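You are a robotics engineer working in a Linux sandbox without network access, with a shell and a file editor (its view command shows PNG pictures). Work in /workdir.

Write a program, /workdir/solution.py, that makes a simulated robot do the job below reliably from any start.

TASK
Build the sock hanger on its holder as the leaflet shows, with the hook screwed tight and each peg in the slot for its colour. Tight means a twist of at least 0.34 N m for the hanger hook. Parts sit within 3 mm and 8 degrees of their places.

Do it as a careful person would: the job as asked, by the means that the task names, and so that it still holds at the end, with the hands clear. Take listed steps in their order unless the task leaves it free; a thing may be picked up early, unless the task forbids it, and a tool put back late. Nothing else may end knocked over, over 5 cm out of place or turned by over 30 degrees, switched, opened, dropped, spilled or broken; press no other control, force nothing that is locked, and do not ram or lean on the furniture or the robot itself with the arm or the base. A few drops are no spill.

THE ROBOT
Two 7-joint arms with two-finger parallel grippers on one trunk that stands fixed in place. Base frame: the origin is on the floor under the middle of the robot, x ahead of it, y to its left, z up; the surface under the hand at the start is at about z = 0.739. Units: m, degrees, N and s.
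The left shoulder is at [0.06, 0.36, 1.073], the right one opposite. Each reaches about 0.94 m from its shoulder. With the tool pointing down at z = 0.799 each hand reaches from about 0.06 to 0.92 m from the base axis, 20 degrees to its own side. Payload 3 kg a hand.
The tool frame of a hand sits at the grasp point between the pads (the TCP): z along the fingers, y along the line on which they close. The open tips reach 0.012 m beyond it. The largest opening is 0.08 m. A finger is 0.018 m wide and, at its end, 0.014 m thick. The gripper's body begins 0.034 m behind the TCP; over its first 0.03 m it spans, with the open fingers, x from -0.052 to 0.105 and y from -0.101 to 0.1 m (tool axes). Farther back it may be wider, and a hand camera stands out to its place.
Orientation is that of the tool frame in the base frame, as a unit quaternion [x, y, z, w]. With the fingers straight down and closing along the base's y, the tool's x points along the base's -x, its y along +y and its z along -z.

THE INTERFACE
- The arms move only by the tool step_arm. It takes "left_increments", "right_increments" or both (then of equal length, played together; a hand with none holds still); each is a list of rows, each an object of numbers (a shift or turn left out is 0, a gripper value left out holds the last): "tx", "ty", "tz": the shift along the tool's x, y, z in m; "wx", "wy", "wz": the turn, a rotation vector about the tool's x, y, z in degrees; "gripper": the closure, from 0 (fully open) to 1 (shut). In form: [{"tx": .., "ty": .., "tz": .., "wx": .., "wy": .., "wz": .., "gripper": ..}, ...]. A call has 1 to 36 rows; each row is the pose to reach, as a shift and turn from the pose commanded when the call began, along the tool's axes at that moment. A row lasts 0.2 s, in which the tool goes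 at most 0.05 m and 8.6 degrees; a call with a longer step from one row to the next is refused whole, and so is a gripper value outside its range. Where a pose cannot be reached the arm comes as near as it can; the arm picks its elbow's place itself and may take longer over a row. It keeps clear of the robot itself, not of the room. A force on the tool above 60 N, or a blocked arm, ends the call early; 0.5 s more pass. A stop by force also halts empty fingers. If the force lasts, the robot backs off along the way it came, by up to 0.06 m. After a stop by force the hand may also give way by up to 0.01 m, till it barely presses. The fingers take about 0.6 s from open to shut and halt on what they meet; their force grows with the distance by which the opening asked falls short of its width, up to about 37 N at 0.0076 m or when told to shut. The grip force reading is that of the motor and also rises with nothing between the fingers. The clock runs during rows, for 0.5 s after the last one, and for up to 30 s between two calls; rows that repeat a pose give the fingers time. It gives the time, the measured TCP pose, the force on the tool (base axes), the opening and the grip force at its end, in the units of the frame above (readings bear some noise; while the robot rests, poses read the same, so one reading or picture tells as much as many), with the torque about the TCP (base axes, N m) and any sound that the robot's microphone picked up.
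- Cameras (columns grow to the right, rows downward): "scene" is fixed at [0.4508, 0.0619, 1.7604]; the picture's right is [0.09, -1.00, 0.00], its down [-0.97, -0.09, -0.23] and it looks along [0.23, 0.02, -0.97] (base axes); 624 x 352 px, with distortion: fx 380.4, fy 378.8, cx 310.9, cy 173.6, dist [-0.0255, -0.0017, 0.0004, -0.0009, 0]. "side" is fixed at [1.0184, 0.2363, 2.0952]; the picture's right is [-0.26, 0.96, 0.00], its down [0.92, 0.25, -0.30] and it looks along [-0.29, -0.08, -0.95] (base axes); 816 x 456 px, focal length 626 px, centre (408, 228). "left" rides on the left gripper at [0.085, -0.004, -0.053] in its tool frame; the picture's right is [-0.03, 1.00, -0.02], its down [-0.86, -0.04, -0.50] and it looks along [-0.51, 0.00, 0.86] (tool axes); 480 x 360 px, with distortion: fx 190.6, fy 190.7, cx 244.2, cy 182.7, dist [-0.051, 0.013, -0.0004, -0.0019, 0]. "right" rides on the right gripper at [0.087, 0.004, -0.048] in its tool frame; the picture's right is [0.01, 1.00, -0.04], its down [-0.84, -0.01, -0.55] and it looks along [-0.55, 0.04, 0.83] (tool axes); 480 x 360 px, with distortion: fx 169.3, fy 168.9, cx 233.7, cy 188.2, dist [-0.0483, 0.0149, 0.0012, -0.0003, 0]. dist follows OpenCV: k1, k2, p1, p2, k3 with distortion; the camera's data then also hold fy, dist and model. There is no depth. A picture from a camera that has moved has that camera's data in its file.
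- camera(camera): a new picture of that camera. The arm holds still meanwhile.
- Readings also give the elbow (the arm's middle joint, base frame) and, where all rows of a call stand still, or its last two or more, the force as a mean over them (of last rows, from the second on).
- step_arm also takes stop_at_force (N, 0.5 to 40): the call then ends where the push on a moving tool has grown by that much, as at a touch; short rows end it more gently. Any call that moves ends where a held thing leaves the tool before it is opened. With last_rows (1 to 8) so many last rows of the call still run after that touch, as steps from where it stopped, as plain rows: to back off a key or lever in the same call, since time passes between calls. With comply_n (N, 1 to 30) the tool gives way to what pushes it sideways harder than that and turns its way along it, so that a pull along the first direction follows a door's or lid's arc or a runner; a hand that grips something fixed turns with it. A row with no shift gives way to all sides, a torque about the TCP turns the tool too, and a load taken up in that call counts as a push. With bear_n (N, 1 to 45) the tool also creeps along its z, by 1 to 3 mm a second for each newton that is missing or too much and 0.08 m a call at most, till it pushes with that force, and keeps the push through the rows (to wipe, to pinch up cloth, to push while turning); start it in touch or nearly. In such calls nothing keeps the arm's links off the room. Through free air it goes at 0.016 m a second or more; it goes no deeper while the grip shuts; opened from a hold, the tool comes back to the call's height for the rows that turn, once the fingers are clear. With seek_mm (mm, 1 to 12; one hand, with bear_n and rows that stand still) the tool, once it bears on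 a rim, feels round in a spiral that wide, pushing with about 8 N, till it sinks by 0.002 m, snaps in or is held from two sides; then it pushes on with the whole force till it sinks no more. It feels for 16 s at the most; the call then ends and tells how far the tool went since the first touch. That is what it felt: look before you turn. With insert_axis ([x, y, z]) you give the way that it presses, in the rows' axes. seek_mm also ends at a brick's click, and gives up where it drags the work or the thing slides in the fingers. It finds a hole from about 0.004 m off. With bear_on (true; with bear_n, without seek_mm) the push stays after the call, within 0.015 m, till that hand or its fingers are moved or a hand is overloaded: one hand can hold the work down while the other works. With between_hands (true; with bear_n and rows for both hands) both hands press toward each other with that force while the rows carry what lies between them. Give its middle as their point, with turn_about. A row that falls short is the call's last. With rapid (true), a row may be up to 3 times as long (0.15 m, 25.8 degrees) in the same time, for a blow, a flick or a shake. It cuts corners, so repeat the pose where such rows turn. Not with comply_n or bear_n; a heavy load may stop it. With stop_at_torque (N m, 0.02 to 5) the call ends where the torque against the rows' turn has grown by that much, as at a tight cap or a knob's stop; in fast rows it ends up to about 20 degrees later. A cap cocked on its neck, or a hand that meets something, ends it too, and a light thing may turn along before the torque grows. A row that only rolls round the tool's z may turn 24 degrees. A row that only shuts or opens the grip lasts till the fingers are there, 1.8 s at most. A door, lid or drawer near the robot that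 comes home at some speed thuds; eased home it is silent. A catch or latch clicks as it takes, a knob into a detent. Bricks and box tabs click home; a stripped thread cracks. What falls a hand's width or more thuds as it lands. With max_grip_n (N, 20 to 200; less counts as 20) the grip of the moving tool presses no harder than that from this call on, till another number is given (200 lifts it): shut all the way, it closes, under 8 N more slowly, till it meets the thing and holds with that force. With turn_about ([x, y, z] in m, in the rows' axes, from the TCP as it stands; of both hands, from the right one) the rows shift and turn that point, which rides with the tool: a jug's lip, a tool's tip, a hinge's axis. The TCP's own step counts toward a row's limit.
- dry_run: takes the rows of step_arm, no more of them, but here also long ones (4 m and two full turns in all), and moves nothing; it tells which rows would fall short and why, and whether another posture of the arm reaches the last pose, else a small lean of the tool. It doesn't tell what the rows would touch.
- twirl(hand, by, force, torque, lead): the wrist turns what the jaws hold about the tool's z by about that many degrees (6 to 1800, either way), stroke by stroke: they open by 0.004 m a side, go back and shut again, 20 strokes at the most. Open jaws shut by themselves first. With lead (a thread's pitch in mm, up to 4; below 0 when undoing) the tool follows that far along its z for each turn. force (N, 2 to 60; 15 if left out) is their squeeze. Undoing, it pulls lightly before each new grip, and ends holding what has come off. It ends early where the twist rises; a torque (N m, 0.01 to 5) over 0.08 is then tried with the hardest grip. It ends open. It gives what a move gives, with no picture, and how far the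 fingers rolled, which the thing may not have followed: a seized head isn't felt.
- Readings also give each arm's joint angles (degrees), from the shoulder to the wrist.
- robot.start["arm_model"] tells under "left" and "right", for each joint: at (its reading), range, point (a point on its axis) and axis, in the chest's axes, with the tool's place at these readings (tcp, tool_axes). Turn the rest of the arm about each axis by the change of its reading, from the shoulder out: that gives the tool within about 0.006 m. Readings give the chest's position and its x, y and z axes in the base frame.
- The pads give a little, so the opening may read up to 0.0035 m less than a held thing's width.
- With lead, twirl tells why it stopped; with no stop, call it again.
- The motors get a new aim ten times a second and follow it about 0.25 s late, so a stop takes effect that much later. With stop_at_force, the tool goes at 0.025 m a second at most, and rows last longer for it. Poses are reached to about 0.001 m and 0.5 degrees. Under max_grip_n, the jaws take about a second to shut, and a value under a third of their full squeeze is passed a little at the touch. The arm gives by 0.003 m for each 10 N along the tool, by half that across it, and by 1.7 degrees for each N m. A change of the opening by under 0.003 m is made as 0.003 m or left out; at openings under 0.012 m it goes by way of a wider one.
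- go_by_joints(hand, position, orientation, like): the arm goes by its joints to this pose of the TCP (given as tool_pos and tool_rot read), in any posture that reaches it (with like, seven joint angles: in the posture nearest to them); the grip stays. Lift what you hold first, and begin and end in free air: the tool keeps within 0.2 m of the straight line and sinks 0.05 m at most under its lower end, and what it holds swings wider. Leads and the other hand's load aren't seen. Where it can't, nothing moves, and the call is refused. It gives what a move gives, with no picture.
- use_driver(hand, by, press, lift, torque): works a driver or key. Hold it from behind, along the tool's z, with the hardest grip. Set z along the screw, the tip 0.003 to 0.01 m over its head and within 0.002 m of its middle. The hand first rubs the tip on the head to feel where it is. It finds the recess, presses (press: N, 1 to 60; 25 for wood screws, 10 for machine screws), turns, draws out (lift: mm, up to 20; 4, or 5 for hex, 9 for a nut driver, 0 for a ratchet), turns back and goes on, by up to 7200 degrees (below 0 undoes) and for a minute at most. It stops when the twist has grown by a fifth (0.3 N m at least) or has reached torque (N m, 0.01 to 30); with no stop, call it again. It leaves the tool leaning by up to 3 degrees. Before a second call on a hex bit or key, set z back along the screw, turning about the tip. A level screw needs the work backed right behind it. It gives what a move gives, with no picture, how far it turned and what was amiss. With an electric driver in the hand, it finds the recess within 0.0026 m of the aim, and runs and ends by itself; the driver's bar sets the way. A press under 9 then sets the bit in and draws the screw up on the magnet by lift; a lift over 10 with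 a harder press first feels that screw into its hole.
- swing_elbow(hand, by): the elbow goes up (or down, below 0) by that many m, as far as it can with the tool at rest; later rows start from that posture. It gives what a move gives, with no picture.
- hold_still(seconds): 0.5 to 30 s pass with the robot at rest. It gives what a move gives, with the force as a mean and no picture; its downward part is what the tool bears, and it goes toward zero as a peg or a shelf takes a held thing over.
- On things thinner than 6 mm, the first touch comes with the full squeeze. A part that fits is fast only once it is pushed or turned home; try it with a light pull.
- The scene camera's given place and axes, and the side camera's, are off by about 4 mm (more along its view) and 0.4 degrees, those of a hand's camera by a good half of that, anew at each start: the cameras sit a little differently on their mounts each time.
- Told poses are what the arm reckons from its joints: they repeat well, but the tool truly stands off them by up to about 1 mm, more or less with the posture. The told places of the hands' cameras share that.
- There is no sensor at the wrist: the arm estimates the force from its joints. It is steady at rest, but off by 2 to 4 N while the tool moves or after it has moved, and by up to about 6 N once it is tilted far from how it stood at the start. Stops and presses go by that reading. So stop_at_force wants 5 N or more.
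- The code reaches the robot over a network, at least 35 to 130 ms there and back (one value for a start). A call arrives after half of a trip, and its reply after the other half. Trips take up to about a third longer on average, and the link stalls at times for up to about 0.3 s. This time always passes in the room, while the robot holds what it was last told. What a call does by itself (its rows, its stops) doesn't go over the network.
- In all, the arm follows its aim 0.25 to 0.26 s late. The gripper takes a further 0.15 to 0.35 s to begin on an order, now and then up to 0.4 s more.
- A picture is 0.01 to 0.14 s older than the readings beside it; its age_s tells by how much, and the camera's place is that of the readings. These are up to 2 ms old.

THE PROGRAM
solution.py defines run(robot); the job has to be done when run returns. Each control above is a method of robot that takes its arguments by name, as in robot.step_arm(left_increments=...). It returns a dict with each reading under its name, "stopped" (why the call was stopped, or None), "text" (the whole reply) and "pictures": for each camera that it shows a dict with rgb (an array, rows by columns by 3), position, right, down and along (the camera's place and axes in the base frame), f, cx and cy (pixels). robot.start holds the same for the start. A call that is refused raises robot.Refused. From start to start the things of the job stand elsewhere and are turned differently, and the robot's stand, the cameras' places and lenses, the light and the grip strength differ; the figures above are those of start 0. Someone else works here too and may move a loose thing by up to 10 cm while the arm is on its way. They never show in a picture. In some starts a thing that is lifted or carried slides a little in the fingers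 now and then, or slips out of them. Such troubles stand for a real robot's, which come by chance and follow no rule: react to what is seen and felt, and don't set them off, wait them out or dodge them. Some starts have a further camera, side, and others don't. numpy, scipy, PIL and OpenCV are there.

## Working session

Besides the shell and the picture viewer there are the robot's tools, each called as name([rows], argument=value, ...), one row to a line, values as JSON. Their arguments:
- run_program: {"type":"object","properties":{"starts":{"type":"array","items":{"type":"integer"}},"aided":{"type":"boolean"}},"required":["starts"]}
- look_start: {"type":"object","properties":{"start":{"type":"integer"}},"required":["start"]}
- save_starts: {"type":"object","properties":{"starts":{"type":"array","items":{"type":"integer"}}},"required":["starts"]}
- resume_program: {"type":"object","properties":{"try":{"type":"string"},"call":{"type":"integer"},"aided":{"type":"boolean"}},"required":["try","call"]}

Start 0 reads:
time_s: 0.0
left_tool_pos: [0.5281, 0.2353, 1.0209]
left_tool_rot: [0.001, 1.0, 0.001, -0.001]
left_ft_force: [0.0, 0.0, 0.0]
left_wrist_torque: [0.0, 0.0, 0.0]
left_grip_width: 0.0799
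left_gripper_force: 0.0
left_joint angles: [8.4, -7.3, 6.4, 134.8, 1.0, 52.5, 14.1]
left_elbow: [0.0999, 0.3451, 1.3971]
right_tool_pos: [0.5245, -0.1652, 1.068]
right_tool_rot: [0.0, 1.0, -0.001, -0.001]
right_ft_force: [0.0, 0.0, 0.0]
right_wrist_torque: [0.0, 0.0, 0.0]
right_grip_width: 0.0799
right_gripper_force: 0.0
right_joint angles: [16.3, -7.2, 6.3, 127.3, 0.9, 60.0, 22.1]
right_elbow: [0.0979, -0.3402, 1.3971]
chest position: [-0.0001, -0.0, 1.0727]
chest axes: [[1.0, 0.0, 0.0], [0.0, 1.0, 0.0], [0.0, 0.0, 1.0]]
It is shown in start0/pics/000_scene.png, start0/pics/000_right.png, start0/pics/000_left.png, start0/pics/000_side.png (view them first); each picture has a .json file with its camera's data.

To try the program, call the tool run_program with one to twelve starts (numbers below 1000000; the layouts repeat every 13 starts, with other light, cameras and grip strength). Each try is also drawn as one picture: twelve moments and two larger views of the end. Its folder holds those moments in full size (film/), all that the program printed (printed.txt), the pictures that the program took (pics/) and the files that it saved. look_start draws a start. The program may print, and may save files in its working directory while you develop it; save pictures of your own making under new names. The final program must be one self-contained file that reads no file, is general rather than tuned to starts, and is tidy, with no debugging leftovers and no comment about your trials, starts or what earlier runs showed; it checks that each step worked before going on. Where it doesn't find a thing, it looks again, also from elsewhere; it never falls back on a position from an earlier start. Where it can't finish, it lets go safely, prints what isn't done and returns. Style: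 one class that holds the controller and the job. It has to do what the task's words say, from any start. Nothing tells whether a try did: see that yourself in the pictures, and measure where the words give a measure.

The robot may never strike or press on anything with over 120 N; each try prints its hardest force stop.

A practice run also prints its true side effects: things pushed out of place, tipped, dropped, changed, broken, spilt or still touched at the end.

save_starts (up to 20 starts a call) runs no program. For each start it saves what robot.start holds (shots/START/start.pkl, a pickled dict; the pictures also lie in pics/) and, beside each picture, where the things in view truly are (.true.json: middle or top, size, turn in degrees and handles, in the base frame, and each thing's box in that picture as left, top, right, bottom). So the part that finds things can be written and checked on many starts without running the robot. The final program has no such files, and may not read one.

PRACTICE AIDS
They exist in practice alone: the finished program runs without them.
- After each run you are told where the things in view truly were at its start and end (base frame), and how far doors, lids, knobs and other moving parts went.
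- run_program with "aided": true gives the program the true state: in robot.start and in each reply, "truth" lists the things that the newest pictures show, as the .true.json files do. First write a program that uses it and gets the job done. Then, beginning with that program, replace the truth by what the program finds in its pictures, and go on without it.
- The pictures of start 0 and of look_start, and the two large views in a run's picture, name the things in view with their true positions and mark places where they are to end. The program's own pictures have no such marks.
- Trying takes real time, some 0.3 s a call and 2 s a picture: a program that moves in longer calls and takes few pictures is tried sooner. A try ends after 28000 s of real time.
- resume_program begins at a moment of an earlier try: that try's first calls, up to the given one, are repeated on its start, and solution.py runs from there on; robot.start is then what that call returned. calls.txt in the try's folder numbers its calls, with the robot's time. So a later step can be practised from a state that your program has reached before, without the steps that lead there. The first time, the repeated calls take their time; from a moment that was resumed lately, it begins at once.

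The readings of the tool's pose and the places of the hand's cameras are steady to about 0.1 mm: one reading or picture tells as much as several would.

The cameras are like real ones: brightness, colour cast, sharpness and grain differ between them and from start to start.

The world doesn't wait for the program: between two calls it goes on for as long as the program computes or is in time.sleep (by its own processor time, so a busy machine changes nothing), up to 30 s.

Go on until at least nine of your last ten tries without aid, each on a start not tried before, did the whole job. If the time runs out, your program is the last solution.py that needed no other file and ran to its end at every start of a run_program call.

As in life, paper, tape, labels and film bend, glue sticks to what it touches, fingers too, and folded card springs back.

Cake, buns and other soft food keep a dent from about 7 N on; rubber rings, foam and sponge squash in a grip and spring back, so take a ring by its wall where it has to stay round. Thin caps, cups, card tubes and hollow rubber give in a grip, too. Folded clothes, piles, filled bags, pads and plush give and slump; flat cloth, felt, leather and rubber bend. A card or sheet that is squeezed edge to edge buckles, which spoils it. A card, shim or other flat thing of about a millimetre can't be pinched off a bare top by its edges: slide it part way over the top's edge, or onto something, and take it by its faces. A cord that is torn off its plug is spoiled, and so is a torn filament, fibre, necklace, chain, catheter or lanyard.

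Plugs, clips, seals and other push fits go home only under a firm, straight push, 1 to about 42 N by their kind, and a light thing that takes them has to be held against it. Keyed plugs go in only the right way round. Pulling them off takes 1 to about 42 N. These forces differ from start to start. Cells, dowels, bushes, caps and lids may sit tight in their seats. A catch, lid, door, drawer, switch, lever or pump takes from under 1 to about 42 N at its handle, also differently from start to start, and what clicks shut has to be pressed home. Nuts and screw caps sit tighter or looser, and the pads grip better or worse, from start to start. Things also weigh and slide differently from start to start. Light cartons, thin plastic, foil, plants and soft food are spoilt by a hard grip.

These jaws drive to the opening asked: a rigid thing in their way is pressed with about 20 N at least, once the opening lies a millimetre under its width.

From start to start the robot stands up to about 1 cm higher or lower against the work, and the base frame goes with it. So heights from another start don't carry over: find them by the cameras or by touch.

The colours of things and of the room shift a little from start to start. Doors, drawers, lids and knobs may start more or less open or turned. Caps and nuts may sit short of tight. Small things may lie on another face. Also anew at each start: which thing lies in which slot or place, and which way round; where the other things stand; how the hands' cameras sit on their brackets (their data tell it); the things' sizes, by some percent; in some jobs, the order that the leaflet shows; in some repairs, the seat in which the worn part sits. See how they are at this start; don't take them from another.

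```bash
cd /workdir; ls -laR . | head -50; cat start0/pics/*.json; nproc; free -g; python3 -V
```

```text
.:
total 16
drwxr-xr-x  4 agent agent 4096 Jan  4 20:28 .
drwxr-xr-x 22 root  root  4096 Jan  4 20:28 ..
drwxr-xr-x  2 agent agent 4096 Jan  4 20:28 pics
drwxr-xr-x  3 agent agent 4096 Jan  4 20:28 start0

./pics:
total 8
drwxr-xr-x 2 agent agent 4096 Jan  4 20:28 .
drwxr-xr-x 4 agent agent 4096 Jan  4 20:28 ..

./start0:
total 12
drwxr-xr-x 3 agent agent 4096 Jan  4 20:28 .
drwxr-xr-x 4 agent agent 4096 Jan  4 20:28 ..
drwxr-xr-x 2 agent agent 4096 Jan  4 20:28 pics

./start0/pics:
total 1332
drwxr-xr-x 2 agent agent   4096 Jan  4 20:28 .
drwxr-xr-x 3 agent agent   4096 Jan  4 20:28 ..
-rw-r--r-- 1 agent agent    275 Jan  1  1970 000_left.json
-rw-r--r-- 1 agent agent 246494 Jan  1  1970 000_left.png
-rw-r--r-- 1 agent agent    277 Jan  1  1970 000_right.json
-rw-r--r-- 1 agent agent 245661 Jan  1  1970 000_right.png
-rw-r--r-- 1 agent agent    278 Jan  1  1970 000_scene.json
-rw-r--r-- 1 agent agent 306567 Jan  1  1970 000_scene.png
-rw-r--r-- 1 agent agent    198 Jan  1  1970 000_side.json
-rw-r--r-- 1 agent agent 534095 Jan  1  1970 000_side.png
{"position": [0.4437, 0.2307, 1.0727], "right": [0.0364, 0.999, 0.0237], "down": [0.8628, -0.0434, 0.5036], "along": [0.5041, 0.0021, -0.8636], "f": 190.6, "cx": 244.2, "cy": 182.7, "fy": 190.7, "dist": [-0.051, 0.013, -0.0004, -0.0019, 0], "model": "radial", "age_s": 0.052}{"position": [0.4374, -0.1623, 1.1148], "right": [-0.0098, 0.9991, 0.0413], "down": [0.8367, -0.0144, 0.5475], "along": [0.5475, 0.04, -0.8359], "f": 169.3, "cx": 233.7, "cy": 188.2, "fy": 168.9, "dist": [-0.0483, 0.0149, 0.0012, -0.0003, 0], "model": "radial", "age_s": 0.044}{"position": [0.4508, 0.0619, 1.7604], "right": [0.0879, -0.9961, 0.0], "down":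 [-0.9696, -0.0855, -0.2293], "along": [0.2284, 0.0201, -0.9734], "f": 380.4, "cx": 310.9, "cy": 173.6, "fy": 378.8, "dist": [-0.0255, -0.0017, 0.0004, -0.0009, 0], "model": "radial", "age_s": 0.049}{"position": [1.0184, 0.2363, 2.0952], "right": [-0.2628, 0.9649, 0.0], "down": [0.9213, 0.2509, -0.2971], "along": [-0.2867, -0.0781, -0.9548], "f": 626.4, "cx": 408.0, "cy": 228.0, "age_s": 0.035}2
               total        used        free      shared  buff/cache   available
Mem:               3           0           3           0           0           3
Swap:              0           0           0
Python 3.13.15
```

View /workdir/start0/pics/000_scene.png

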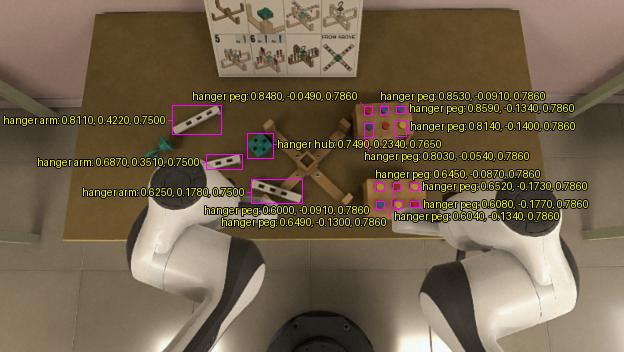

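View /workdir/start0/pics/000_right.png

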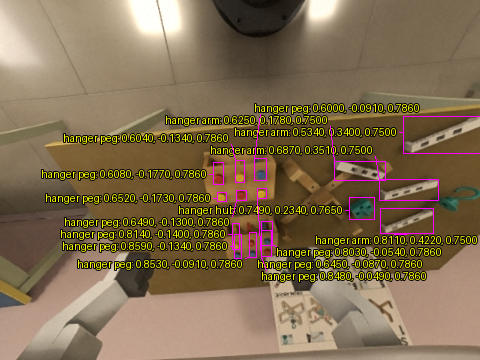

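View /workdir/start0/pics/000_left.png

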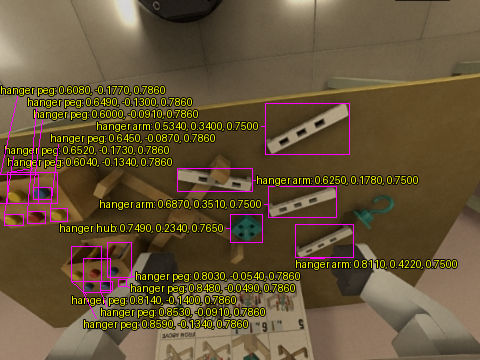

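View /workdir/start0/pics/000_side.png

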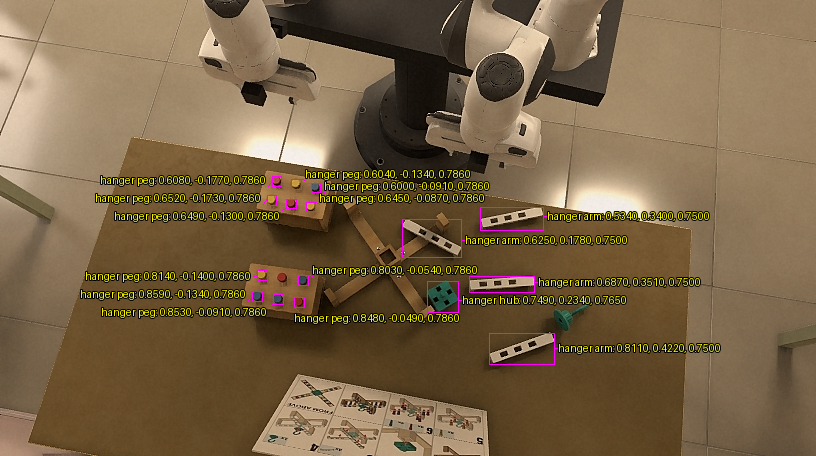

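save_starts(starts=[0,1,2,3,4,5,6,7,8,9,10,11,12,13,14,15,16,17,18,19])

```text
shots/0: start.pkl, pics/000_scene.true.json, pics/000_right.true.json, pics/000_left.true.json, pics/000_side.true.json
shots/1: start.pkl, pics/000_scene.true.json, pics/000_right.true.json, pics/000_left.true.json, pics/000_side.true.json
shots/2: start.pkl, pics/000_scene.true.json, pics/000_right.true.json, pics/000_left.true.json, pics/000_side.true.json
shots/3: start.pkl, pics/000_scene.true.json, pics/000_right.true.json, pics/000_left.true.json, pics/000_side.true.json
shots/4: start.pkl, pics/000_scene.true.json, pics/000_right.true.json, pics/000_left.true.json, pics/000_side.true.json
shots/5: start.pkl, pics/000_scene.true.json, pics/000_right.true.json, pics/000_left.true.json, pics/000_side.true.json
shots/6: start.pkl, pics/000_scene.true.json, pics/000_right.true.json, pics/000_left.true.json, pics/000_side.true.json
shots/7: start.pkl, pics/000_scene.true.json, pics/000_right.true.json, pics/000_left.true.json, pics/000_side.true.json
shots/8: start.pkl, pics/000_scene.true.json, pics/000_right.true.json, pics/000_left.true.json, pics/000_side.true.json
shots/9: start.pkl, pics/000_scene.true.json, pics/000_right.true.json, pics/000_left.true.json, pics/000_side.true.json
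shots/10: start.pkl, pics/000_scene.true.json, pics/000_right.true.json, pics/000_left.true.json, pics/000_side.true.json
shots/11: start.pkl, pics/000_scene.true.json, pics/000_right.true.json, pics/000_left.true.json, pics/000_side.true.json
shots/12: start.pkl, pics/000_scene.true.json, pics/000_right.true.json, pics/000_left.true.json, pics/000_side.true.json
shots/13: start.pkl, pics/000_scene.true.json, pics/000_right.true.json, pics/000_left.true.json, pics/000_side.true.json
shots/14: start.pkl, pics/000_scene.true.json, pics/000_right.true.json, pics/000_left.true.json, pics/000_side.true.json
shots/15: start.pkl, pics/000_scene.true.json, pics/000_right.true.json, pics/000_left.true.json, pics/000_side.true.json
shots/16: start.pkl, pics/000_scene.true.json, pics/000_right.true.json, pics/000_left.true.json, pics/000_side.true.json
shots/17: start.pkl, pics/000_scene.true.json, pics/000_right.true.json, pics/000_left.true.json, pics/000_side.true.json
shots/18: start.pkl, pics/000_scene.true.json, pics/000_right.true.json, pics/000_left.true.json, pics/000_side.true.json
shots/19: start.pkl, pics/000_scene.true.json, pics/000_right.true.json, pics/000_left.true.json, pics/000_side.true.json
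```

```bash
cd /workdir; ls shots/0/pics; cat shots/0/pics/000_side.true.json; echo; python3 -c "
import pickle
d=pickle.load(open('shots/0/start.pkl','rb'))
for k,v in d.items():
    if k!='pictures': print(k,repr(v))
for k,v in d['pictures'].items(): print(k,{a:(b if a!='rgb' else b.shape) for a,b in v.items()})
"; pip list 2>/dev/null
```

```text
000_left.json
000_left.png
000_left.true.json
000_right.json
000_right.png
000_right.true.json
000_scene.json
000_scene.png
000_scene.true.json
000_side.json
000_side.png
000_side.true.json
{"time_s": 0.0, "things": [{"name": "hanger hub", "centre": [0.749, 0.234, 0.765], "size": [0.051, 0.051, 0.052], "yaw": -135.0, "tilt": 0, "foot_top_z": [0.739, 0.79], "box": [427, 281, 458, 312]}, {"name": "hanger arm", "centre": [0.534, 0.34, 0.75], "size": [0.139, 0.021, 0.023], "yaw": -63.0, "tilt": 0, "foot_top_z": [0.739, 0.761], "box": [480, 207, 543, 230]}, {"name": "hanger arm", "centre": [0.687, 0.351, 0.75], "size": [0.139, 0.021, 0.023], "yaw": -71.0, "tilt": 0, "foot_top_z": [0.739, 0.761], "box": [469, 276, 534, 292]}, {"name": "hanger arm", "centre": [0.811, 0.422, 0.75], "size": [0.139, 0.021, 0.023], "yaw": -56.0, "tilt": 0, "foot_top_z": [0.739, 0.761], "box": [489, 333, 554, 364]}, {"name": "hanger arm", "centre": [0.625, 0.178, 0.75], "size": [0.139, 0.021, 0.023], "yaw": 76.0, "tilt": 0, "foot_top_z": [0.739, 0.761], "box": [402, 219, 461, 257]}, {"name": "hanger peg", "centre": [0.604, -0.134, 0.786], "size": [0.019, 0.019, 0.083], "yaw": 95.0, "tilt": 0, "foot_top_z": [0.744, 0.827], "box": [291, 179, 301, 189]}, {"name": "hanger peg", "centre": [0.652, -0.173, 0.786], "size": [0.019, 0.019, 0.083], "yaw": 95.0, "tilt": 0, "foot_top_z": [0.744, 0.827], "box": [267, 195, 276, 205]}, {"name": "hanger peg", "centre":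 [0.814, -0.14, 0.786], "size": [0.019, 0.019, 0.083], "yaw": 97.0, "tilt": 0, "foot_top_z": [0.744, 0.827], "box": [257, 270, 267, 280]}, {"name": "hanger peg", "centre": [0.645, -0.087, 0.786], "size": [0.019, 0.019, 0.083], "yaw": -86.0, "tilt": 0, "foot_top_z": [0.744, 0.827], "box": [306, 202, 315, 211]}, {"name": "hanger peg", "centre": [0.853, -0.091, 0.786], "size": [0.019, 0.019, 0.083], "yaw": 97.0, "tilt": 0, "foot_top_z": [0.744, 0.827], "box": [273, 294, 283, 304]}, {"name": "hanger peg", "centre": [0.6, -0.091, 0.786], "size": [0.019, 0.019, 0.083], "yaw": 95.0, "tilt": 0, "foot_top_z": [0.744, 0.827], "box": [311, 183, 320, 192]}, {"name": "hanger peg", "centre": [0.803, -0.054, 0.786], "size": [0.019, 0.019, 0.083], "yaw": 97.0, "tilt": 0, "foot_top_z": [0.744, 0.827], "box": [298, 275, 308, 285]}, {"name": "hanger peg", "centre": [0.859, -0.134, 0.786], "size": [0.019, 0.019, 0.083], "yaw": 97.0, "tilt": 0, "foot_top_z": [0.744, 0.827], "box": [252, 291, 262, 301]}, {"name": "hanger peg", "centre": [0.649, -0.13, 0.786], "size": [0.019, 0.019, 0.083], "yaw": 95.0, "tilt": 0, "foot_top_z": [0.744, 0.827], "box": [286, 199, 296, 208]}, {"name": "hanger peg", "centre": [0.848, -0.049, 0.786], "size": [0.019, 0.019, 0.083], "yaw": -79.0, "tilt": 0, "foot_top_z": [0.744, 0.827], "box": [294, 297, 304, 307]}, {"name": "hanger peg", "centre": [0.608, -0.177, 0.786], "size": [0.019, 0.019, 0.083], "yaw": 92.0, "tilt": 0, "foot_top_z": [0.744, 0.827], "box": [272, 176, 281, 186]}]}
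stopped None
text 'time_s: 0.0\nleft_tool_pos: [0.5281, 0.2353, 1.0209]\nleft_tool_rot: [0.001, 1.0, 0.001, -0.001]\nleft_ft_force: [0.0, 0.0, 0.0]\nleft_wrist_torque: [0.0, 0.0, 0.0]\nleft_grip_width: 0.0799\nleft_gripper_force: 0.0\nleft_joint angles: [8.4, -7.3, 6.4, 134.8, 1.0, 52.5, 14.1]\nleft_elbow: [0.0999, 0.3451, 1.3971]\nright_tool_pos: [0.5245, -0.1652, 1.068]\nright_tool_rot: [0.0, 1.0, -0.001, -0.001]\nright_ft_force: [0.0, 0.0, 0.0]\nright_wrist_torque: [0.0, 0.0, 0.0]\nright_grip_width: 0.0799\nright_gripper_force: 0.0\nright_joint angles: [16.3, -7.2, 6.3, 127.3, 0.9, 60.0, 22.1]\nright_elbow: [0.0979, -0.3402, 1.3971]\nchest position: [-0.0001, -0.0, 1.0727]\nchest axes: [[1.0, 0.0, 0.0], [0.0, 1.0, 0.0], [0.0, 0.0, 1.0]]'
time_s 0.0
left_tool_pos [0.5281, 0.2353, 1.0209]
left_tool_rot [0.001, 1.0, 0.001, -0.001]
left_ft_force [0.0, 0.0, 0.0]
left_wrist_torque [0.0, 0.0, 0.0]
left_grip_width 0.0799
left_gripper_force 0.0
left_joint angles [8.4, -7.3, 6.4, 134.8, 1.0, 52.5, 14.1]
left_elbow [0.0999, 0.3451, 1.3971]
right_tool_pos [0.5245, -0.1652, 1.068]
right_tool_rot [0.0, 1.0, -0.001, -0.001]
right_ft_force [0.0, 0.0, 0.0]
right_wrist_torque [0.0, 0.0, 0.0]
right_grip_width 0.0799
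right_gripper_force 0.0
right_joint angles [16.3, -7.2, 6.3, 127.3, 0.9, 60.0, 22.1]
right_elbow [0.0979, -0.3402, 1.3971]
chest position [-0.0001, -0.0, 1.0727]
chest axes [[1.0, 0.0, 0.0], [0.0, 1.0, 0.0], [0.0, 0.0, 1.0]]
arm_model {'left': {'at': [8.42, -7.26, 6.42, 134.8, 0.98, 52.52, 14.12], 'range': [[-164.0, 164.0], [-99.0, 99.0], [-164.0, 164.0], [6.0, 174.0], [-164.0, 164.0], [-33.0, 179.0], [-209.0, 119.0]], 'point': [[0.06, 0.36, 0.0], [0.06, 0.36, 0.0], [0.0205, 0.3658, 0.3135], [0.0996, 0.3448, 0.3238], [0.4431, 0.2566, 0.155], [0.4431, 0.2566, 0.155], [0.5282, 0.2352, 0.0479]], 'axis': [[0.0, 0.0, -1.0], [0.1464, 0.9892, 0.0], [0.125, -0.0185, -0.992], [0.2552, 0.9668, 0.0141], [-0.7684, 0.1939, 0.6098], [0.2451, 0.9695, 0.0006], [0.0016, -0.001, 1.0]], 'slides': [False, False, False, False, False, False, False], 'tcp': [0.5281, 0.2353, -0.0521], 'tool_axes': [[-1.0, 0.0011, 0.0016], [0.0011, 1.0, 0.001], [-0.0016, 0.001, -1.0]]}, 'right': {'at': [16.33, -7.16, 6.26, 127.28, 0.87, 59.96, 22.08], 'range': [[-164.0, 164.0], [-99.0, 99.0], [-164.0, 164.0], [6.0, 174.0], [-164.0, 164.0], [-33.0, 179.0], [-209.0, 119.0]], 'point': [[0.06, -0.36, 0.0], [0.06, -0.36, 0.0], [0.0222, -0.3711, 0.3135], [0.0977, -0.3396, 0.3238], [0.4433, -0.1979, 0.2022], [0.4433, -0.1979, 0.2022], [0.5246, -0.1649, 0.095]], 'axis': [[0.0, 0.0, 1.0], [-0.2812, 0.9597, 0.0], [-0.1197, -0.0351, 0.9922], [-0.3834, 0.9235, -0.0136], [0.8012, 0.3252, -0.5024], [-0.3763, 0.9265, -0.0005], [-0.0017, -0.0012, -1.0]], 'slides': [False, False, False, False, False, False, False], 'tcp': [0.5245, -0.165, -0.005], 'tool_axes': [[-1.0, -0.0004, 0.0017], [-0.0004, 1.0, -0.0012], [-0.0017, -0.0012, -1.0]]}}
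scene {'position': array([0.4508, 0.0619, 1.7604]), 'right': array([ 0.0879, -0.9961,  0.    ]), 'down': array([-0.9696, -0.0855, -0.2293]), 'along': array([ 0.2284,  0.0201, -0.9734]), 'f': 380.4, 'cx': 310.9, 'cy': 173.6, 'fy': 378.8, 'dist': array([-0.0255, -0.0017,  0.0004, -0.0009,  0.    ]), 'model': 'radial', 'age_s': 0.049, 'rgb': (352, 624, 3)}
right {'position': array([ 0.4374, -0.1623,  1.1148]), 'right': array([-0.0098,  0.9991,  0.0413]), 'down': array([ 0.8367, -0.0144,  0.5475]), 'along': array([ 0.5475,  0.04  , -0.8359]), 'f': 169.3, 'cx': 233.7, 'cy': 188.2, 'fy': 168.9, 'dist': array([-0.0483,  0.0149,  0.0012, -0.0003,  0.    ]), 'model': 'radial', 'age_s': 0.044, 'rgb': (360, 480, 3)}
left {'position': array([0.4437, 0.2307, 1.0727]), 'right': array([0.0364, 0.999 , 0.0237]), 'down': array([ 0.8628, -0.0434,  0.5036]), 'along': array([ 0.5041,  0.0021, -0.8636]), 'f': 190.6, 'cx': 244.2, 'cy': 182.7, 'fy': 190.7, 'dist': array([-0.051 ,  0.013 , -0.0004, -0.0019,  0.    ]), 'model': 'radial', 'age_s': 0.052, 'rgb': (360, 480, 3)}
side {'position': array([1.0184, 0.2363, 2.0952]), 'right': array([-0.2628,  0.9649,  0.    ]), 'down': array([ 0.9213,  0.2509, -0.2971]), 'along': array([-0.2867, -0.0781, -0.9548]), 'f': 626.4, 'cx': 408.0, 'cy': 228.0, 'age_s': 0.035, 'rgb': (456, 816, 3)}
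```

```bash
cd /workdir; mkdir -p tmp; python3 -c "
import cv2,numpy as np
ims=[cv2.imread(f'shots/{i}/pics/000_scene.png')[0:270,40:600] for i in range(15)]
cv2.imwrite('tmp/a.png',np.vstack([np.hstack(ims[i*3:i*3+3]) for i in range(5)]))
im=cv2.imread('shots/0/pics/000_side.png')[150:456,220:620]
cv2.imwrite('tmp/b.png',cv2.resize(im,None,fx=3.5,fy=3.5,interpolation=cv2.INTER_CUBIC))
"
```

```text
(no output)
```

View /workdir/tmp/a.png

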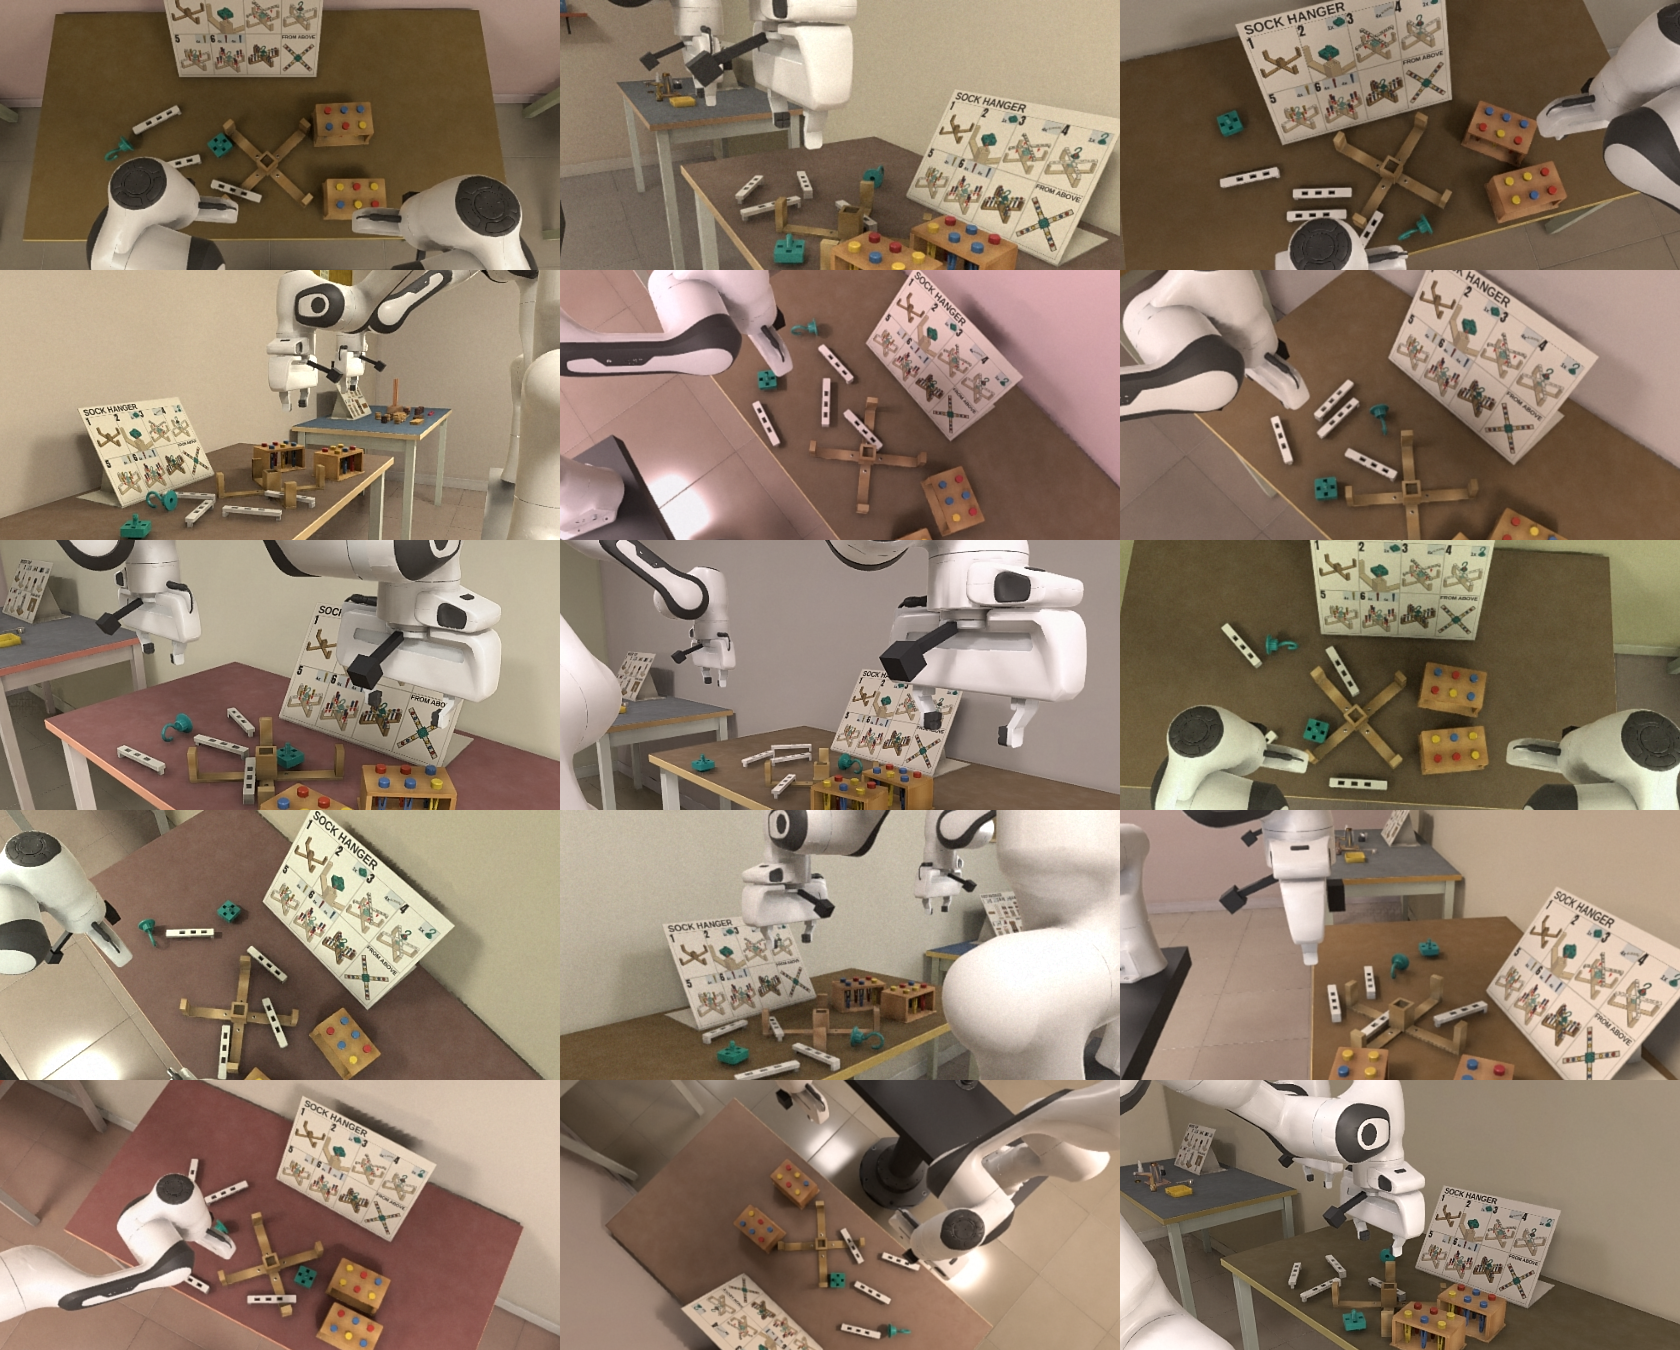

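View /workdir/tmp/b.png

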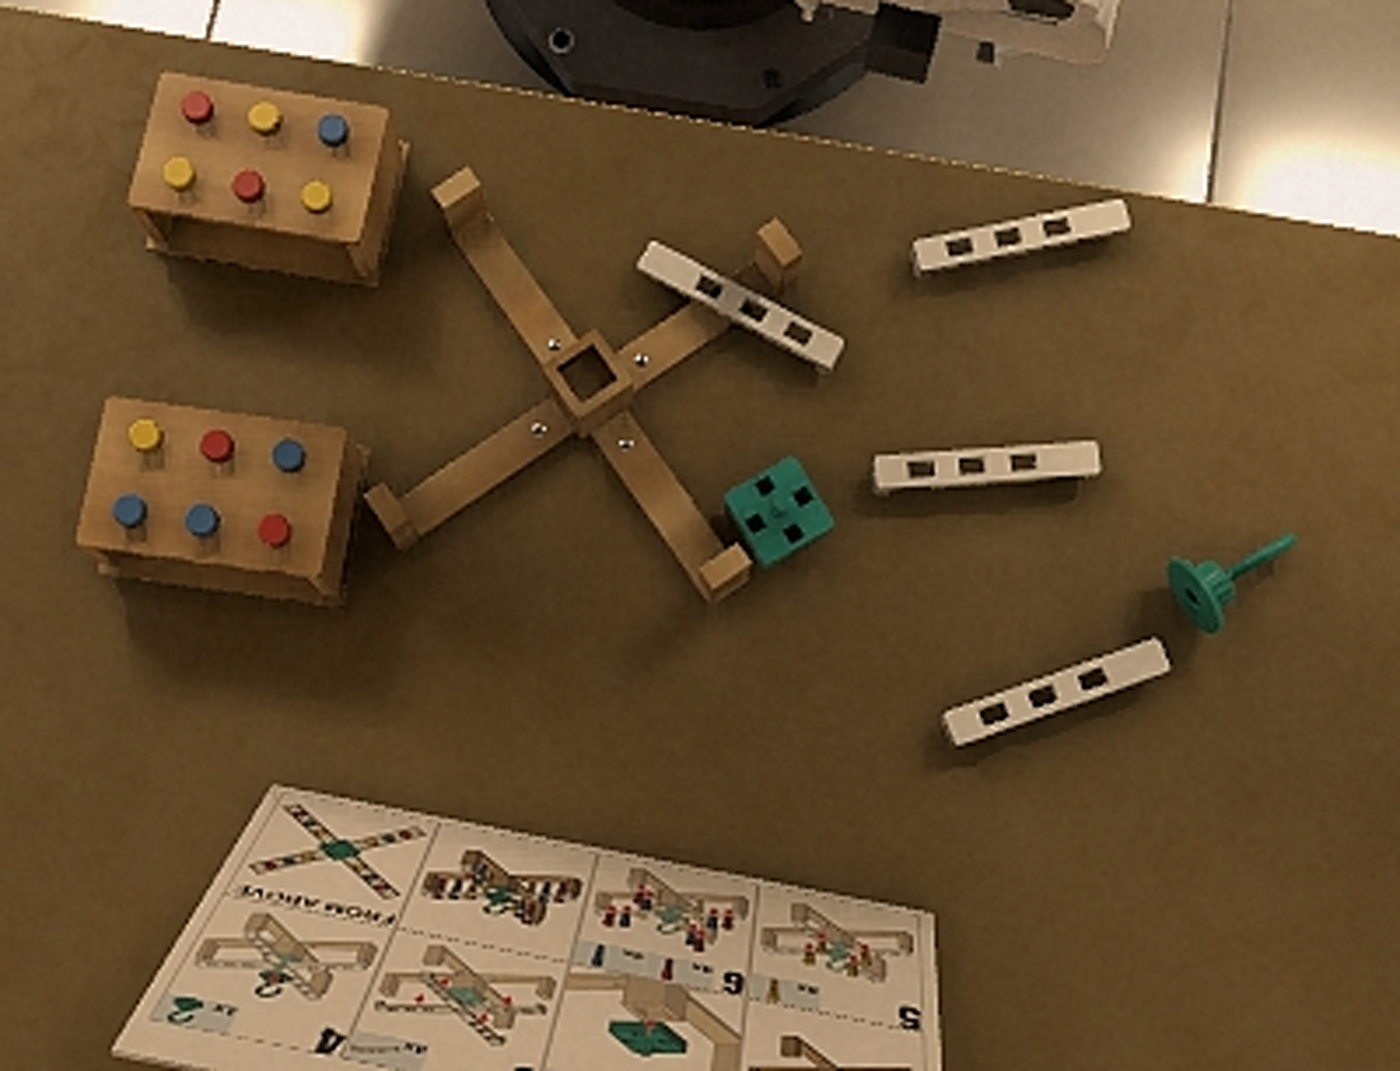

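```bash
cd /workdir; python3 -c "
import json,glob,pickle
for i in range(20):
    seen={}
    d=pickle.load(open(f'shots/{i}/start.pkl','rb'))
    print('==',i,d['left_tool_pos'],d['right_tool_pos'],d['left_tool_rot'],d['chest position'],{k:(v['rgb'].shape[:2],v['f']) for k,v in d['pictures'].items()})
    for f in glob.glob(f'shots/{i}/pics/*.true.json'):
        for t in json.load(open(f))['things']:
            seen[(t['name'],tuple(t.get('centre',t.get('top',[]))))]=t
    n=0
    for k in sorted(seen):
        t=dict(seen[k]); t.pop('box')
        if 'peg' in k[0]:
            n+=1
            if n>1: continue
        print('  ',list(t.values()))
"
```

```text
== 0 [0.5281, 0.2353, 1.0209] [0.5245, -0.1652, 1.068] [0.001, 1.0, 0.001, -0.001] [-0.0001, -0.0, 1.0727] {'scene': ((352, 624), 380.4), 'right': ((360, 480), 169.3), 'left': ((360, 480), 190.6), 'side': ((456, 816), 626.4)}
   ['hanger arm', [0.534, 0.34, 0.75], [0.139, 0.021, 0.023], -63.0, 0, [0.739, 0.761]]
   ['hanger arm', [0.625, 0.178, 0.75], [0.139, 0.021, 0.023], 76.0, 0, [0.739, 0.761]]
   ['hanger arm', [0.687, 0.351, 0.75], [0.139, 0.021, 0.023], -71.0, 0, [0.739, 0.761]]
   ['hanger arm', [0.811, 0.422, 0.75], [0.139, 0.021, 0.023], -56.0, 0, [0.739, 0.761]]
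   ['hanger hub', [0.749, 0.234, 0.765], [0.051, 0.051, 0.052], -135.0, 0, [0.739, 0.79]]
   ['hanger peg', [0.6, -0.091, 0.786], [0.019, 0.019, 0.083], 95.0, 0, [0.744, 0.827]]
== 1 [0.4765, 0.1981, 1.0178] [0.4965, -0.2433, 1.0518] [0.0, 1.0, 0.0, 0.0] [-0.0001, 0.0, 1.0732] {'scene': ((352, 624), 464.6), 'right': ((360, 480), 158.7), 'left': ((360, 480), 190.5), 'side': ((456, 816), 504.7)}
   ['hanger arm', [0.593, 0.365, 0.744], [0.145, 0.022, 0.023], 54.0, 0, [0.732, 0.756]]
   ['hanger arm', [0.604, 0.226, 0.744], [0.145, 0.022, 0.023], 10.0, 0, [0.732, 0.756]]
   ['hanger arm', [0.73, 0.341, 0.744], [0.145, 0.022, 0.023], -104.0, 0, [0.732, 0.756]]
   ['hanger arm', [0.758, 0.108, 0.744], [0.145, 0.022, 0.023], -86.0, 0, [0.732, 0.756]]
   ['hanger hub', [0.57, 0.006, 0.759], [0.053, 0.053, 0.054], -115.0, 0, [0.732, 0.786]]
   ['hanger peg', [0.629, -0.137, 0.781], [0.02, 0.02, 0.086], 108.0, 0, [0.738, 0.824]]
== 2 [0.4688, 0.2871, 1.0294] [0.6251, -0.1555, 1.11] [-0.002, 1.0, -0.002, -0.001] [0.0, -0.0001, 1.0729] {'scene': ((352, 624), 460.0), 'right': ((360, 480), 173.8), 'left': ((360, 480), 201.9), 'side': ((456, 816), 626.4)}
   ['hanger arm', [0.576, 0.253, 0.748], [0.14, 0.021, 0.023], -40.0, 0, [0.737, 0.759]]
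   ['hanger arm', [0.65, 0.357, 0.748], [0.14, 0.021, 0.023], 82.0, 0, [0.737, 0.759]]
   ['hanger arm', [0.702, 0.337, 0.748], [0.14, 0.021, 0.023], 81.0, 0, [0.737, 0.759]]
   ['hanger arm', [0.772, 0.506, 0.748], [0.14, 0.021, 0.023], -87.0, 0, [0.737, 0.759]]
   ['hanger hub', [0.923, 0.543, 0.763], [0.051, 0.051, 0.052], 104.0, 0, [0.737, 0.789]]
   ['hanger peg', [0.588, -0.095, 0.784], [0.019, 0.019, 0.083], 95.0, 0, [0.742, 0.825]]
== 3 [0.5692, 0.2636, 1.011] [0.57, -0.1605, 1.0213] [-0.001, 1.0, 0.0, 0.0] [0.0001, 0.0001, 1.0731] {'scene': ((352, 624), 473.9), 'right': ((360, 480), 213.2), 'left': ((360, 480), 195.2), 'side': ((456, 816), 562.2)}
   ['hanger arm', [0.635, 0.142, 0.742], [0.145, 0.022, 0.024], 175.0, 0, [0.731, 0.754]]
   ['hanger arm', [0.669, 0.292, 0.742], [0.145, 0.022, 0.024], 12.0, 0, [0.731, 0.754]]
   ['hanger arm', [0.784, 0.345, 0.742], [0.145, 0.022, 0.024], -76.0, 0, [0.731, 0.754]]
   ['hanger arm', [0.884, 0.251, 0.742], [0.145, 0.022, 0.024], -165.0, 0, [0.731, 0.754]]
   ['hanger hub', [0.835, 0.515, 0.758], [0.053, 0.053, 0.054], -158.0, 0, [0.731, 0.785]]Traceback (most recent call last):
  File "<string>", line 12, in <module>
    t=dict(seen[k]); t.pop('box')
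                     ~~~~~^^^^^^^
KeyError: 'box'
```

look_start(start=6)

```text
time_s: 0.0
left_tool_pos: [0.5608, 0.1594, 1.0225]
left_tool_rot: [0.001, 1.0, 0.001, 0.0]
left_ft_force: [0.0, 0.0, 0.0]
left_wrist_torque: [0.0, 0.0, 0.0]
left_grip_width: 0.08
left_gripper_force: 0.2
left_joint angles: [15.7, 1.6, 6.1, 124.1, -0.3, 54.3, 21.9]
left_elbow: [0.1451, 0.327, 1.387]
right_tool_pos: [0.6198, -0.2932, 1.0317]
right_tool_rot: [0.001, 1.0, 0.0, -0.001]
right_ft_force: [0.0, 0.0, 0.0]
right_wrist_torque: [0.0, 0.0, 0.0]
right_grip_width: 0.08
right_gripper_force: 0.0
right_joint angles: [4.8, 5.1, 2.1, 118.2, -0.2, 56.9, 7.1]
right_elbow: [0.1689, -0.3481, 1.38]
chest position: [0.0, 0.0001, 1.073]
chest axes: [[1.0, -0.0002, 0.0], [0.0002, 1.0, 0.0], [0.0, 0.0, 1.0]]
pictures: runs/002_start6/pics/000_scene.png, runs/002_start6/pics/000_right.png, runs/002_start6/pics/000_left.png, runs/002_start6/pics/000_side.png
```

```bash
cd /workdir; python3 -c "
import json,glob,pickle
for i in range(3,20):
    seen={}
    d=pickle.load(open(f'shots/{i}/start.pkl','rb'))
    print('==',i,d['left_tool_pos'],d['right_tool_pos'],{k:(v['f']) for k,v in d['pictures'].items()})
    for f in glob.glob(f'shots/{i}/pics/*.true.json'):
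        for t in json.load(open(f))['things']:
            seen[(t['name'],tuple(t.get('centre',t.get('top',[]))))]=t
    n=0
    for k in sorted(seen):
        t=dict(seen[k]); t.pop('box',0)
        if 'peg' in k[0]:
            continue
        if k[0] in('hanger arm',): print('   arm',t['centre'],t['yaw'],t['tilt'],end=';')
        else: print('  ',list(t.values()))
"
```

```text
== 3 [0.5692, 0.2636, 1.011] [0.57, -0.1605, 1.0213] {'scene': 473.9, 'right': 213.2, 'left': 195.2, 'side': 562.2}
   arm [0.635, 0.142, 0.742] 175.0 0;   arm [0.669, 0.292, 0.742] 12.0 0;   arm [0.784, 0.345, 0.742] -76.0 0;   arm [0.884, 0.251, 0.742] -165.0 0;   ['hanger hub', [0.835, 0.515, 0.758], [0.053, 0.053, 0.054], -158.0, 0, [0.731, 0.785]]
== 4 [0.6127, 0.2789, 1.1027] [0.5662, -0.2755, 1.0611] {'scene': 398.7, 'right': 189.3, 'left': 158.5, 'side': 626.4}
   arm [0.55, 0.267, 0.746] 84.0 0;   arm [0.728, 0.228, 0.746] -125.0 0;   arm [0.766, 0.1, 0.746] -83.0 0;   arm [0.819, 0.314, 0.746] -85.0 0;   ['hanger hub', [0.623, 0.379, 0.761], [0.052, 0.052, 0.053], 153.0, 0, [0.735, 0.787]]
== 5 [0.6394, 0.2573, 1.0894] [0.5374, -0.2692, 1.0812] {'scene': 435.2, 'right': 175.0, 'left': 201.5, 'side': 600.3}
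   arm [0.65, 0.345, 0.758] 62.0 0;   arm [0.742, 0.128, 0.758] -79.0 0;   arm [0.788, 0.279, 0.758] 0.0 0;   arm [0.822, 0.326, 0.758] -178.0 0;   ['hanger hub', [0.625, 0.166, 0.772], [0.05, 0.05, 0.051], -43.0, 0, [0.747, 0.798]]
== 6 [0.5608, 0.1594, 1.0225] [0.6198, -0.2932, 1.0317] {'scene': 478.6, 'right': 162.4, 'left': 197.6, 'side': 411.5}
   arm [0.563, 0.302, 0.746] 97.0 0;   arm [0.678, 0.07, 0.746] -134.0 0;   arm [0.726, 0.225, 0.746] -76.0 0;   arm [0.849, 0.296, 0.746] 70.0 0;   ['hanger hub', [0.789, 0.07, 0.761], [0.053, 0.053, 0.054], -96.0, 0, [0.734, 0.788]]
== 7 [0.5356, 0.3198, 1.0135] [0.4086, -0.5945, 1.0543] {'scene': 473.9, 'right': 189.6, 'left': 194.1, 'side': 523.7}
   arm [0.641, 0.146, 0.744] 40.0 0;   arm [0.716, 0.425, 0.744] 21.0 0;   arm [0.792, 0.353, 0.744] -4.0 0;   arm [0.871, 0.477, 0.744] -28.0 0;   ['hanger hub', [0.537, 0.441, 0.758], [0.051, 0.051, 0.052], -81.0, 0, [0.732, 0.784]]
== 8 [0.5508, 0.3014, 1.0234] [0.6173, -0.2292, 1.1012] {'scene': 449.2, 'right': 204.7, 'left': 181.2, 'side': 603.2}
   arm [0.545, 0.13, 0.76] 96.0 0;   arm [0.575, 0.397, 0.76] -35.0 0;   arm [0.819, 0.221, 0.76] -140.0 0;   arm [0.844, 0.493, 0.76] -129.0 0;   ['hanger hub', [0.654, 0.255, 0.775], [0.051, 0.051, 0.052], -6.0, 0, [0.749, 0.801]]
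== 9 [0.5643, 0.1589, 1.0054] [0.4973, -0.2915, 1.0684] {'scene': 375.0, 'right': 167.0, 'left': 184.0, 'side': 437.8}
   arm [0.605, -0.141, 0.742] 42.0 0;   arm [0.752, -0.178, 0.742] 65.0 0;   arm [0.772, 0.18, 0.742] -43.0 0;   arm [0.859, -0.046, 0.742] -89.0 0;   ['hanger hub', [0.9, 0.151, 0.756], [0.05, 0.05, 0.051], 5.0, 0, [0.731, 0.782]]
== 10 [0.5969, 0.1986, 1.0433] [0.5727, -0.3428, 1.0652] {'scene': 460.0, 'right': 204.2, 'left': 176.2, 'side': 545.3}
   arm [0.622, 0.109, 0.758] 176.0 0;   arm [0.634, 0.24, 0.758] 73.0 0;   arm [0.834, 0.042, 0.758] -32.0 0;   arm [0.918, 0.14, 0.758] 96.0 0;   ['hanger hub', [0.759, 0.237, 0.773], [0.052, 0.052, 0.053], 10.0, 0, [0.746, 0.799]]
== 11 [0.5309, 0.1332, 1.0593] [0.5462, -0.2894, 1.058] {'scene': 443.8, 'right': 226.6, 'left': 188.8, 'side': 515.9}
   arm [0.588, 0.045, 0.751] -90.0 0;   arm [0.683, -0.069, 0.751] 44.0 0;   arm [0.688, 0.131, 0.751] -95.0 0;   arm [0.871, -0.065, 0.751] 18.0 0;   ['hanger hub', [0.89, 0.288, 0.766], [0.051, 0.051, 0.052], 89.0, 0, [0.74, 0.792]]
== 12 [0.6523, 0.1177, 1.0649] [0.5182, -0.3535, 1.0845] {'scene': 473.9, 'right': 174.9, 'left': 169.9, 'side': 554.6}
   arm [0.596, 0.189, 0.747] -89.0 0;   arm [0.672, -0.065, 0.747] 121.0 0;   arm [0.883, 0.369, 0.747] -156.0 0;   arm [0.901, 0.244, 0.747] 146.0 0;   ['hanger hub', [0.783, -0.118, 0.763], [0.053, 0.053, 0.054], 97.0, 0, [0.735, 0.79]]
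== 13 [0.5415, 0.3075, 1.0638] [0.5041, -0.1842, 1.0862] {'scene': 293.0, 'right': 214.2, 'left': 200.7, 'side': 588.5}
   arm [0.534, 0.34, 0.75] -63.0 0;   arm [0.625, 0.178, 0.75] 76.0 0;   arm [0.686, 0.351, 0.75] -71.0 0;   arm [0.811, 0.422, 0.75] -56.0 0;   ['hanger hub', [0.749, 0.234, 0.765], [0.051, 0.051, 0.052], -135.0, 0, [0.739, 0.79]]
== 14 [0.6181, 0.2248, 1.078] [0.467, -0.2374, 1.0792] {'scene': 469.2, 'right': 191.4, 'left': 175.6, 'side': 525.2}
   arm [0.593, 0.365, 0.744] 54.0 0;   arm [0.604, 0.226, 0.744] 10.0 0;   arm [0.73, 0.341, 0.744] -104.0 0;   arm [0.758, 0.107, 0.744] -86.0 0;   ['hanger hub', [0.57, 0.006, 0.759], [0.053, 0.053, 0.054], -115.0, 0, [0.732, 0.786]]
== 15 [0.4844, 0.3131, 1.0043] [0.6005, -0.1709, 1.0369] {'scene': 401.0, 'right': 203.1, 'left': 179.4, 'side': 626.4}
   arm [0.576, 0.253, 0.748] -40.0 0;   arm [0.65, 0.357, 0.748] 82.0 0;   arm [0.702, 0.337, 0.748] 81.0 0;   arm [0.772, 0.506, 0.748] -87.0 0;   ['hanger hub', [0.923, 0.543, 0.763], [0.051, 0.051, 0.052], 104.0, 0, [0.737, 0.789]]
== 16 [0.5679, 0.338, 1.1028] [0.3819, -0.6303, 0.9986] {'scene': 478.6, 'right': 175.2, 'left': 180.0, 'side': 626.4}
   arm [0.635, 0.142, 0.742] 175.0 0;   arm [0.669, 0.292, 0.742] 12.0 0;   arm [0.784, 0.345, 0.742] -76.0 0;   arm [0.884, 0.25, 0.742] -165.0 0;   ['hanger hub', [0.835, 0.515, 0.758], [0.053, 0.053, 0.054], -158.0, 0, [0.731, 0.785]]
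== 17 [0.5872, 0.3027, 0.9996] [0.5582, -0.1803, 1.0958] {'scene': 450.9, 'right': 182.6, 'left': 210.7, 'side': 411.3}
   arm [0.55, 0.267, 0.746] 84.0 0;   arm [0.728, 0.228, 0.746] -125.0 0;   arm [0.766, 0.1, 0.746] -83.0 0;   arm [0.819, 0.314, 0.746] -85.0 0;   ['hanger hub', [0.623, 0.379, 0.761], [0.052, 0.052, 0.053], 153.0, 0, [0.735, 0.787]]
== 18 [0.6446, 0.2581, 1.0417] [0.6056, -0.2899, 1.0452] {'scene': 353.0, 'right': 199.6, 'left': 237.6, 'side': 622.6}
   arm [0.65, 0.345, 0.758] 62.0 0;   arm [0.742, 0.129, 0.758] -79.0 0;   arm [0.788, 0.279, 0.758] 0.0 0;   arm [0.822, 0.326, 0.758] -178.0 0;   ['hanger hub', [0.625, 0.166, 0.772], [0.05, 0.05, 0.051], -43.0, 0, [0.747, 0.798]]
== 19 [0.5901, 0.203, 1.0337] [0.575, -0.3232, 1.1071] {'scene': 469.2, 'right': 198.5, 'left': 197.9, 'side': 625.2}
   arm [0.563, 0.302, 0.746] 97.0 0;   arm [0.678, 0.07, 0.746] -134.0 0;   arm [0.726, 0.225, 0.746] -76.0 0;   arm [0.849, 0.297, 0.746] 70.0 0;   ['hanger hub', [0.789, 0.07, 0.761], [0.053, 0.053, 0.054], -96.0, 0, [0.734, 0.788]]
```

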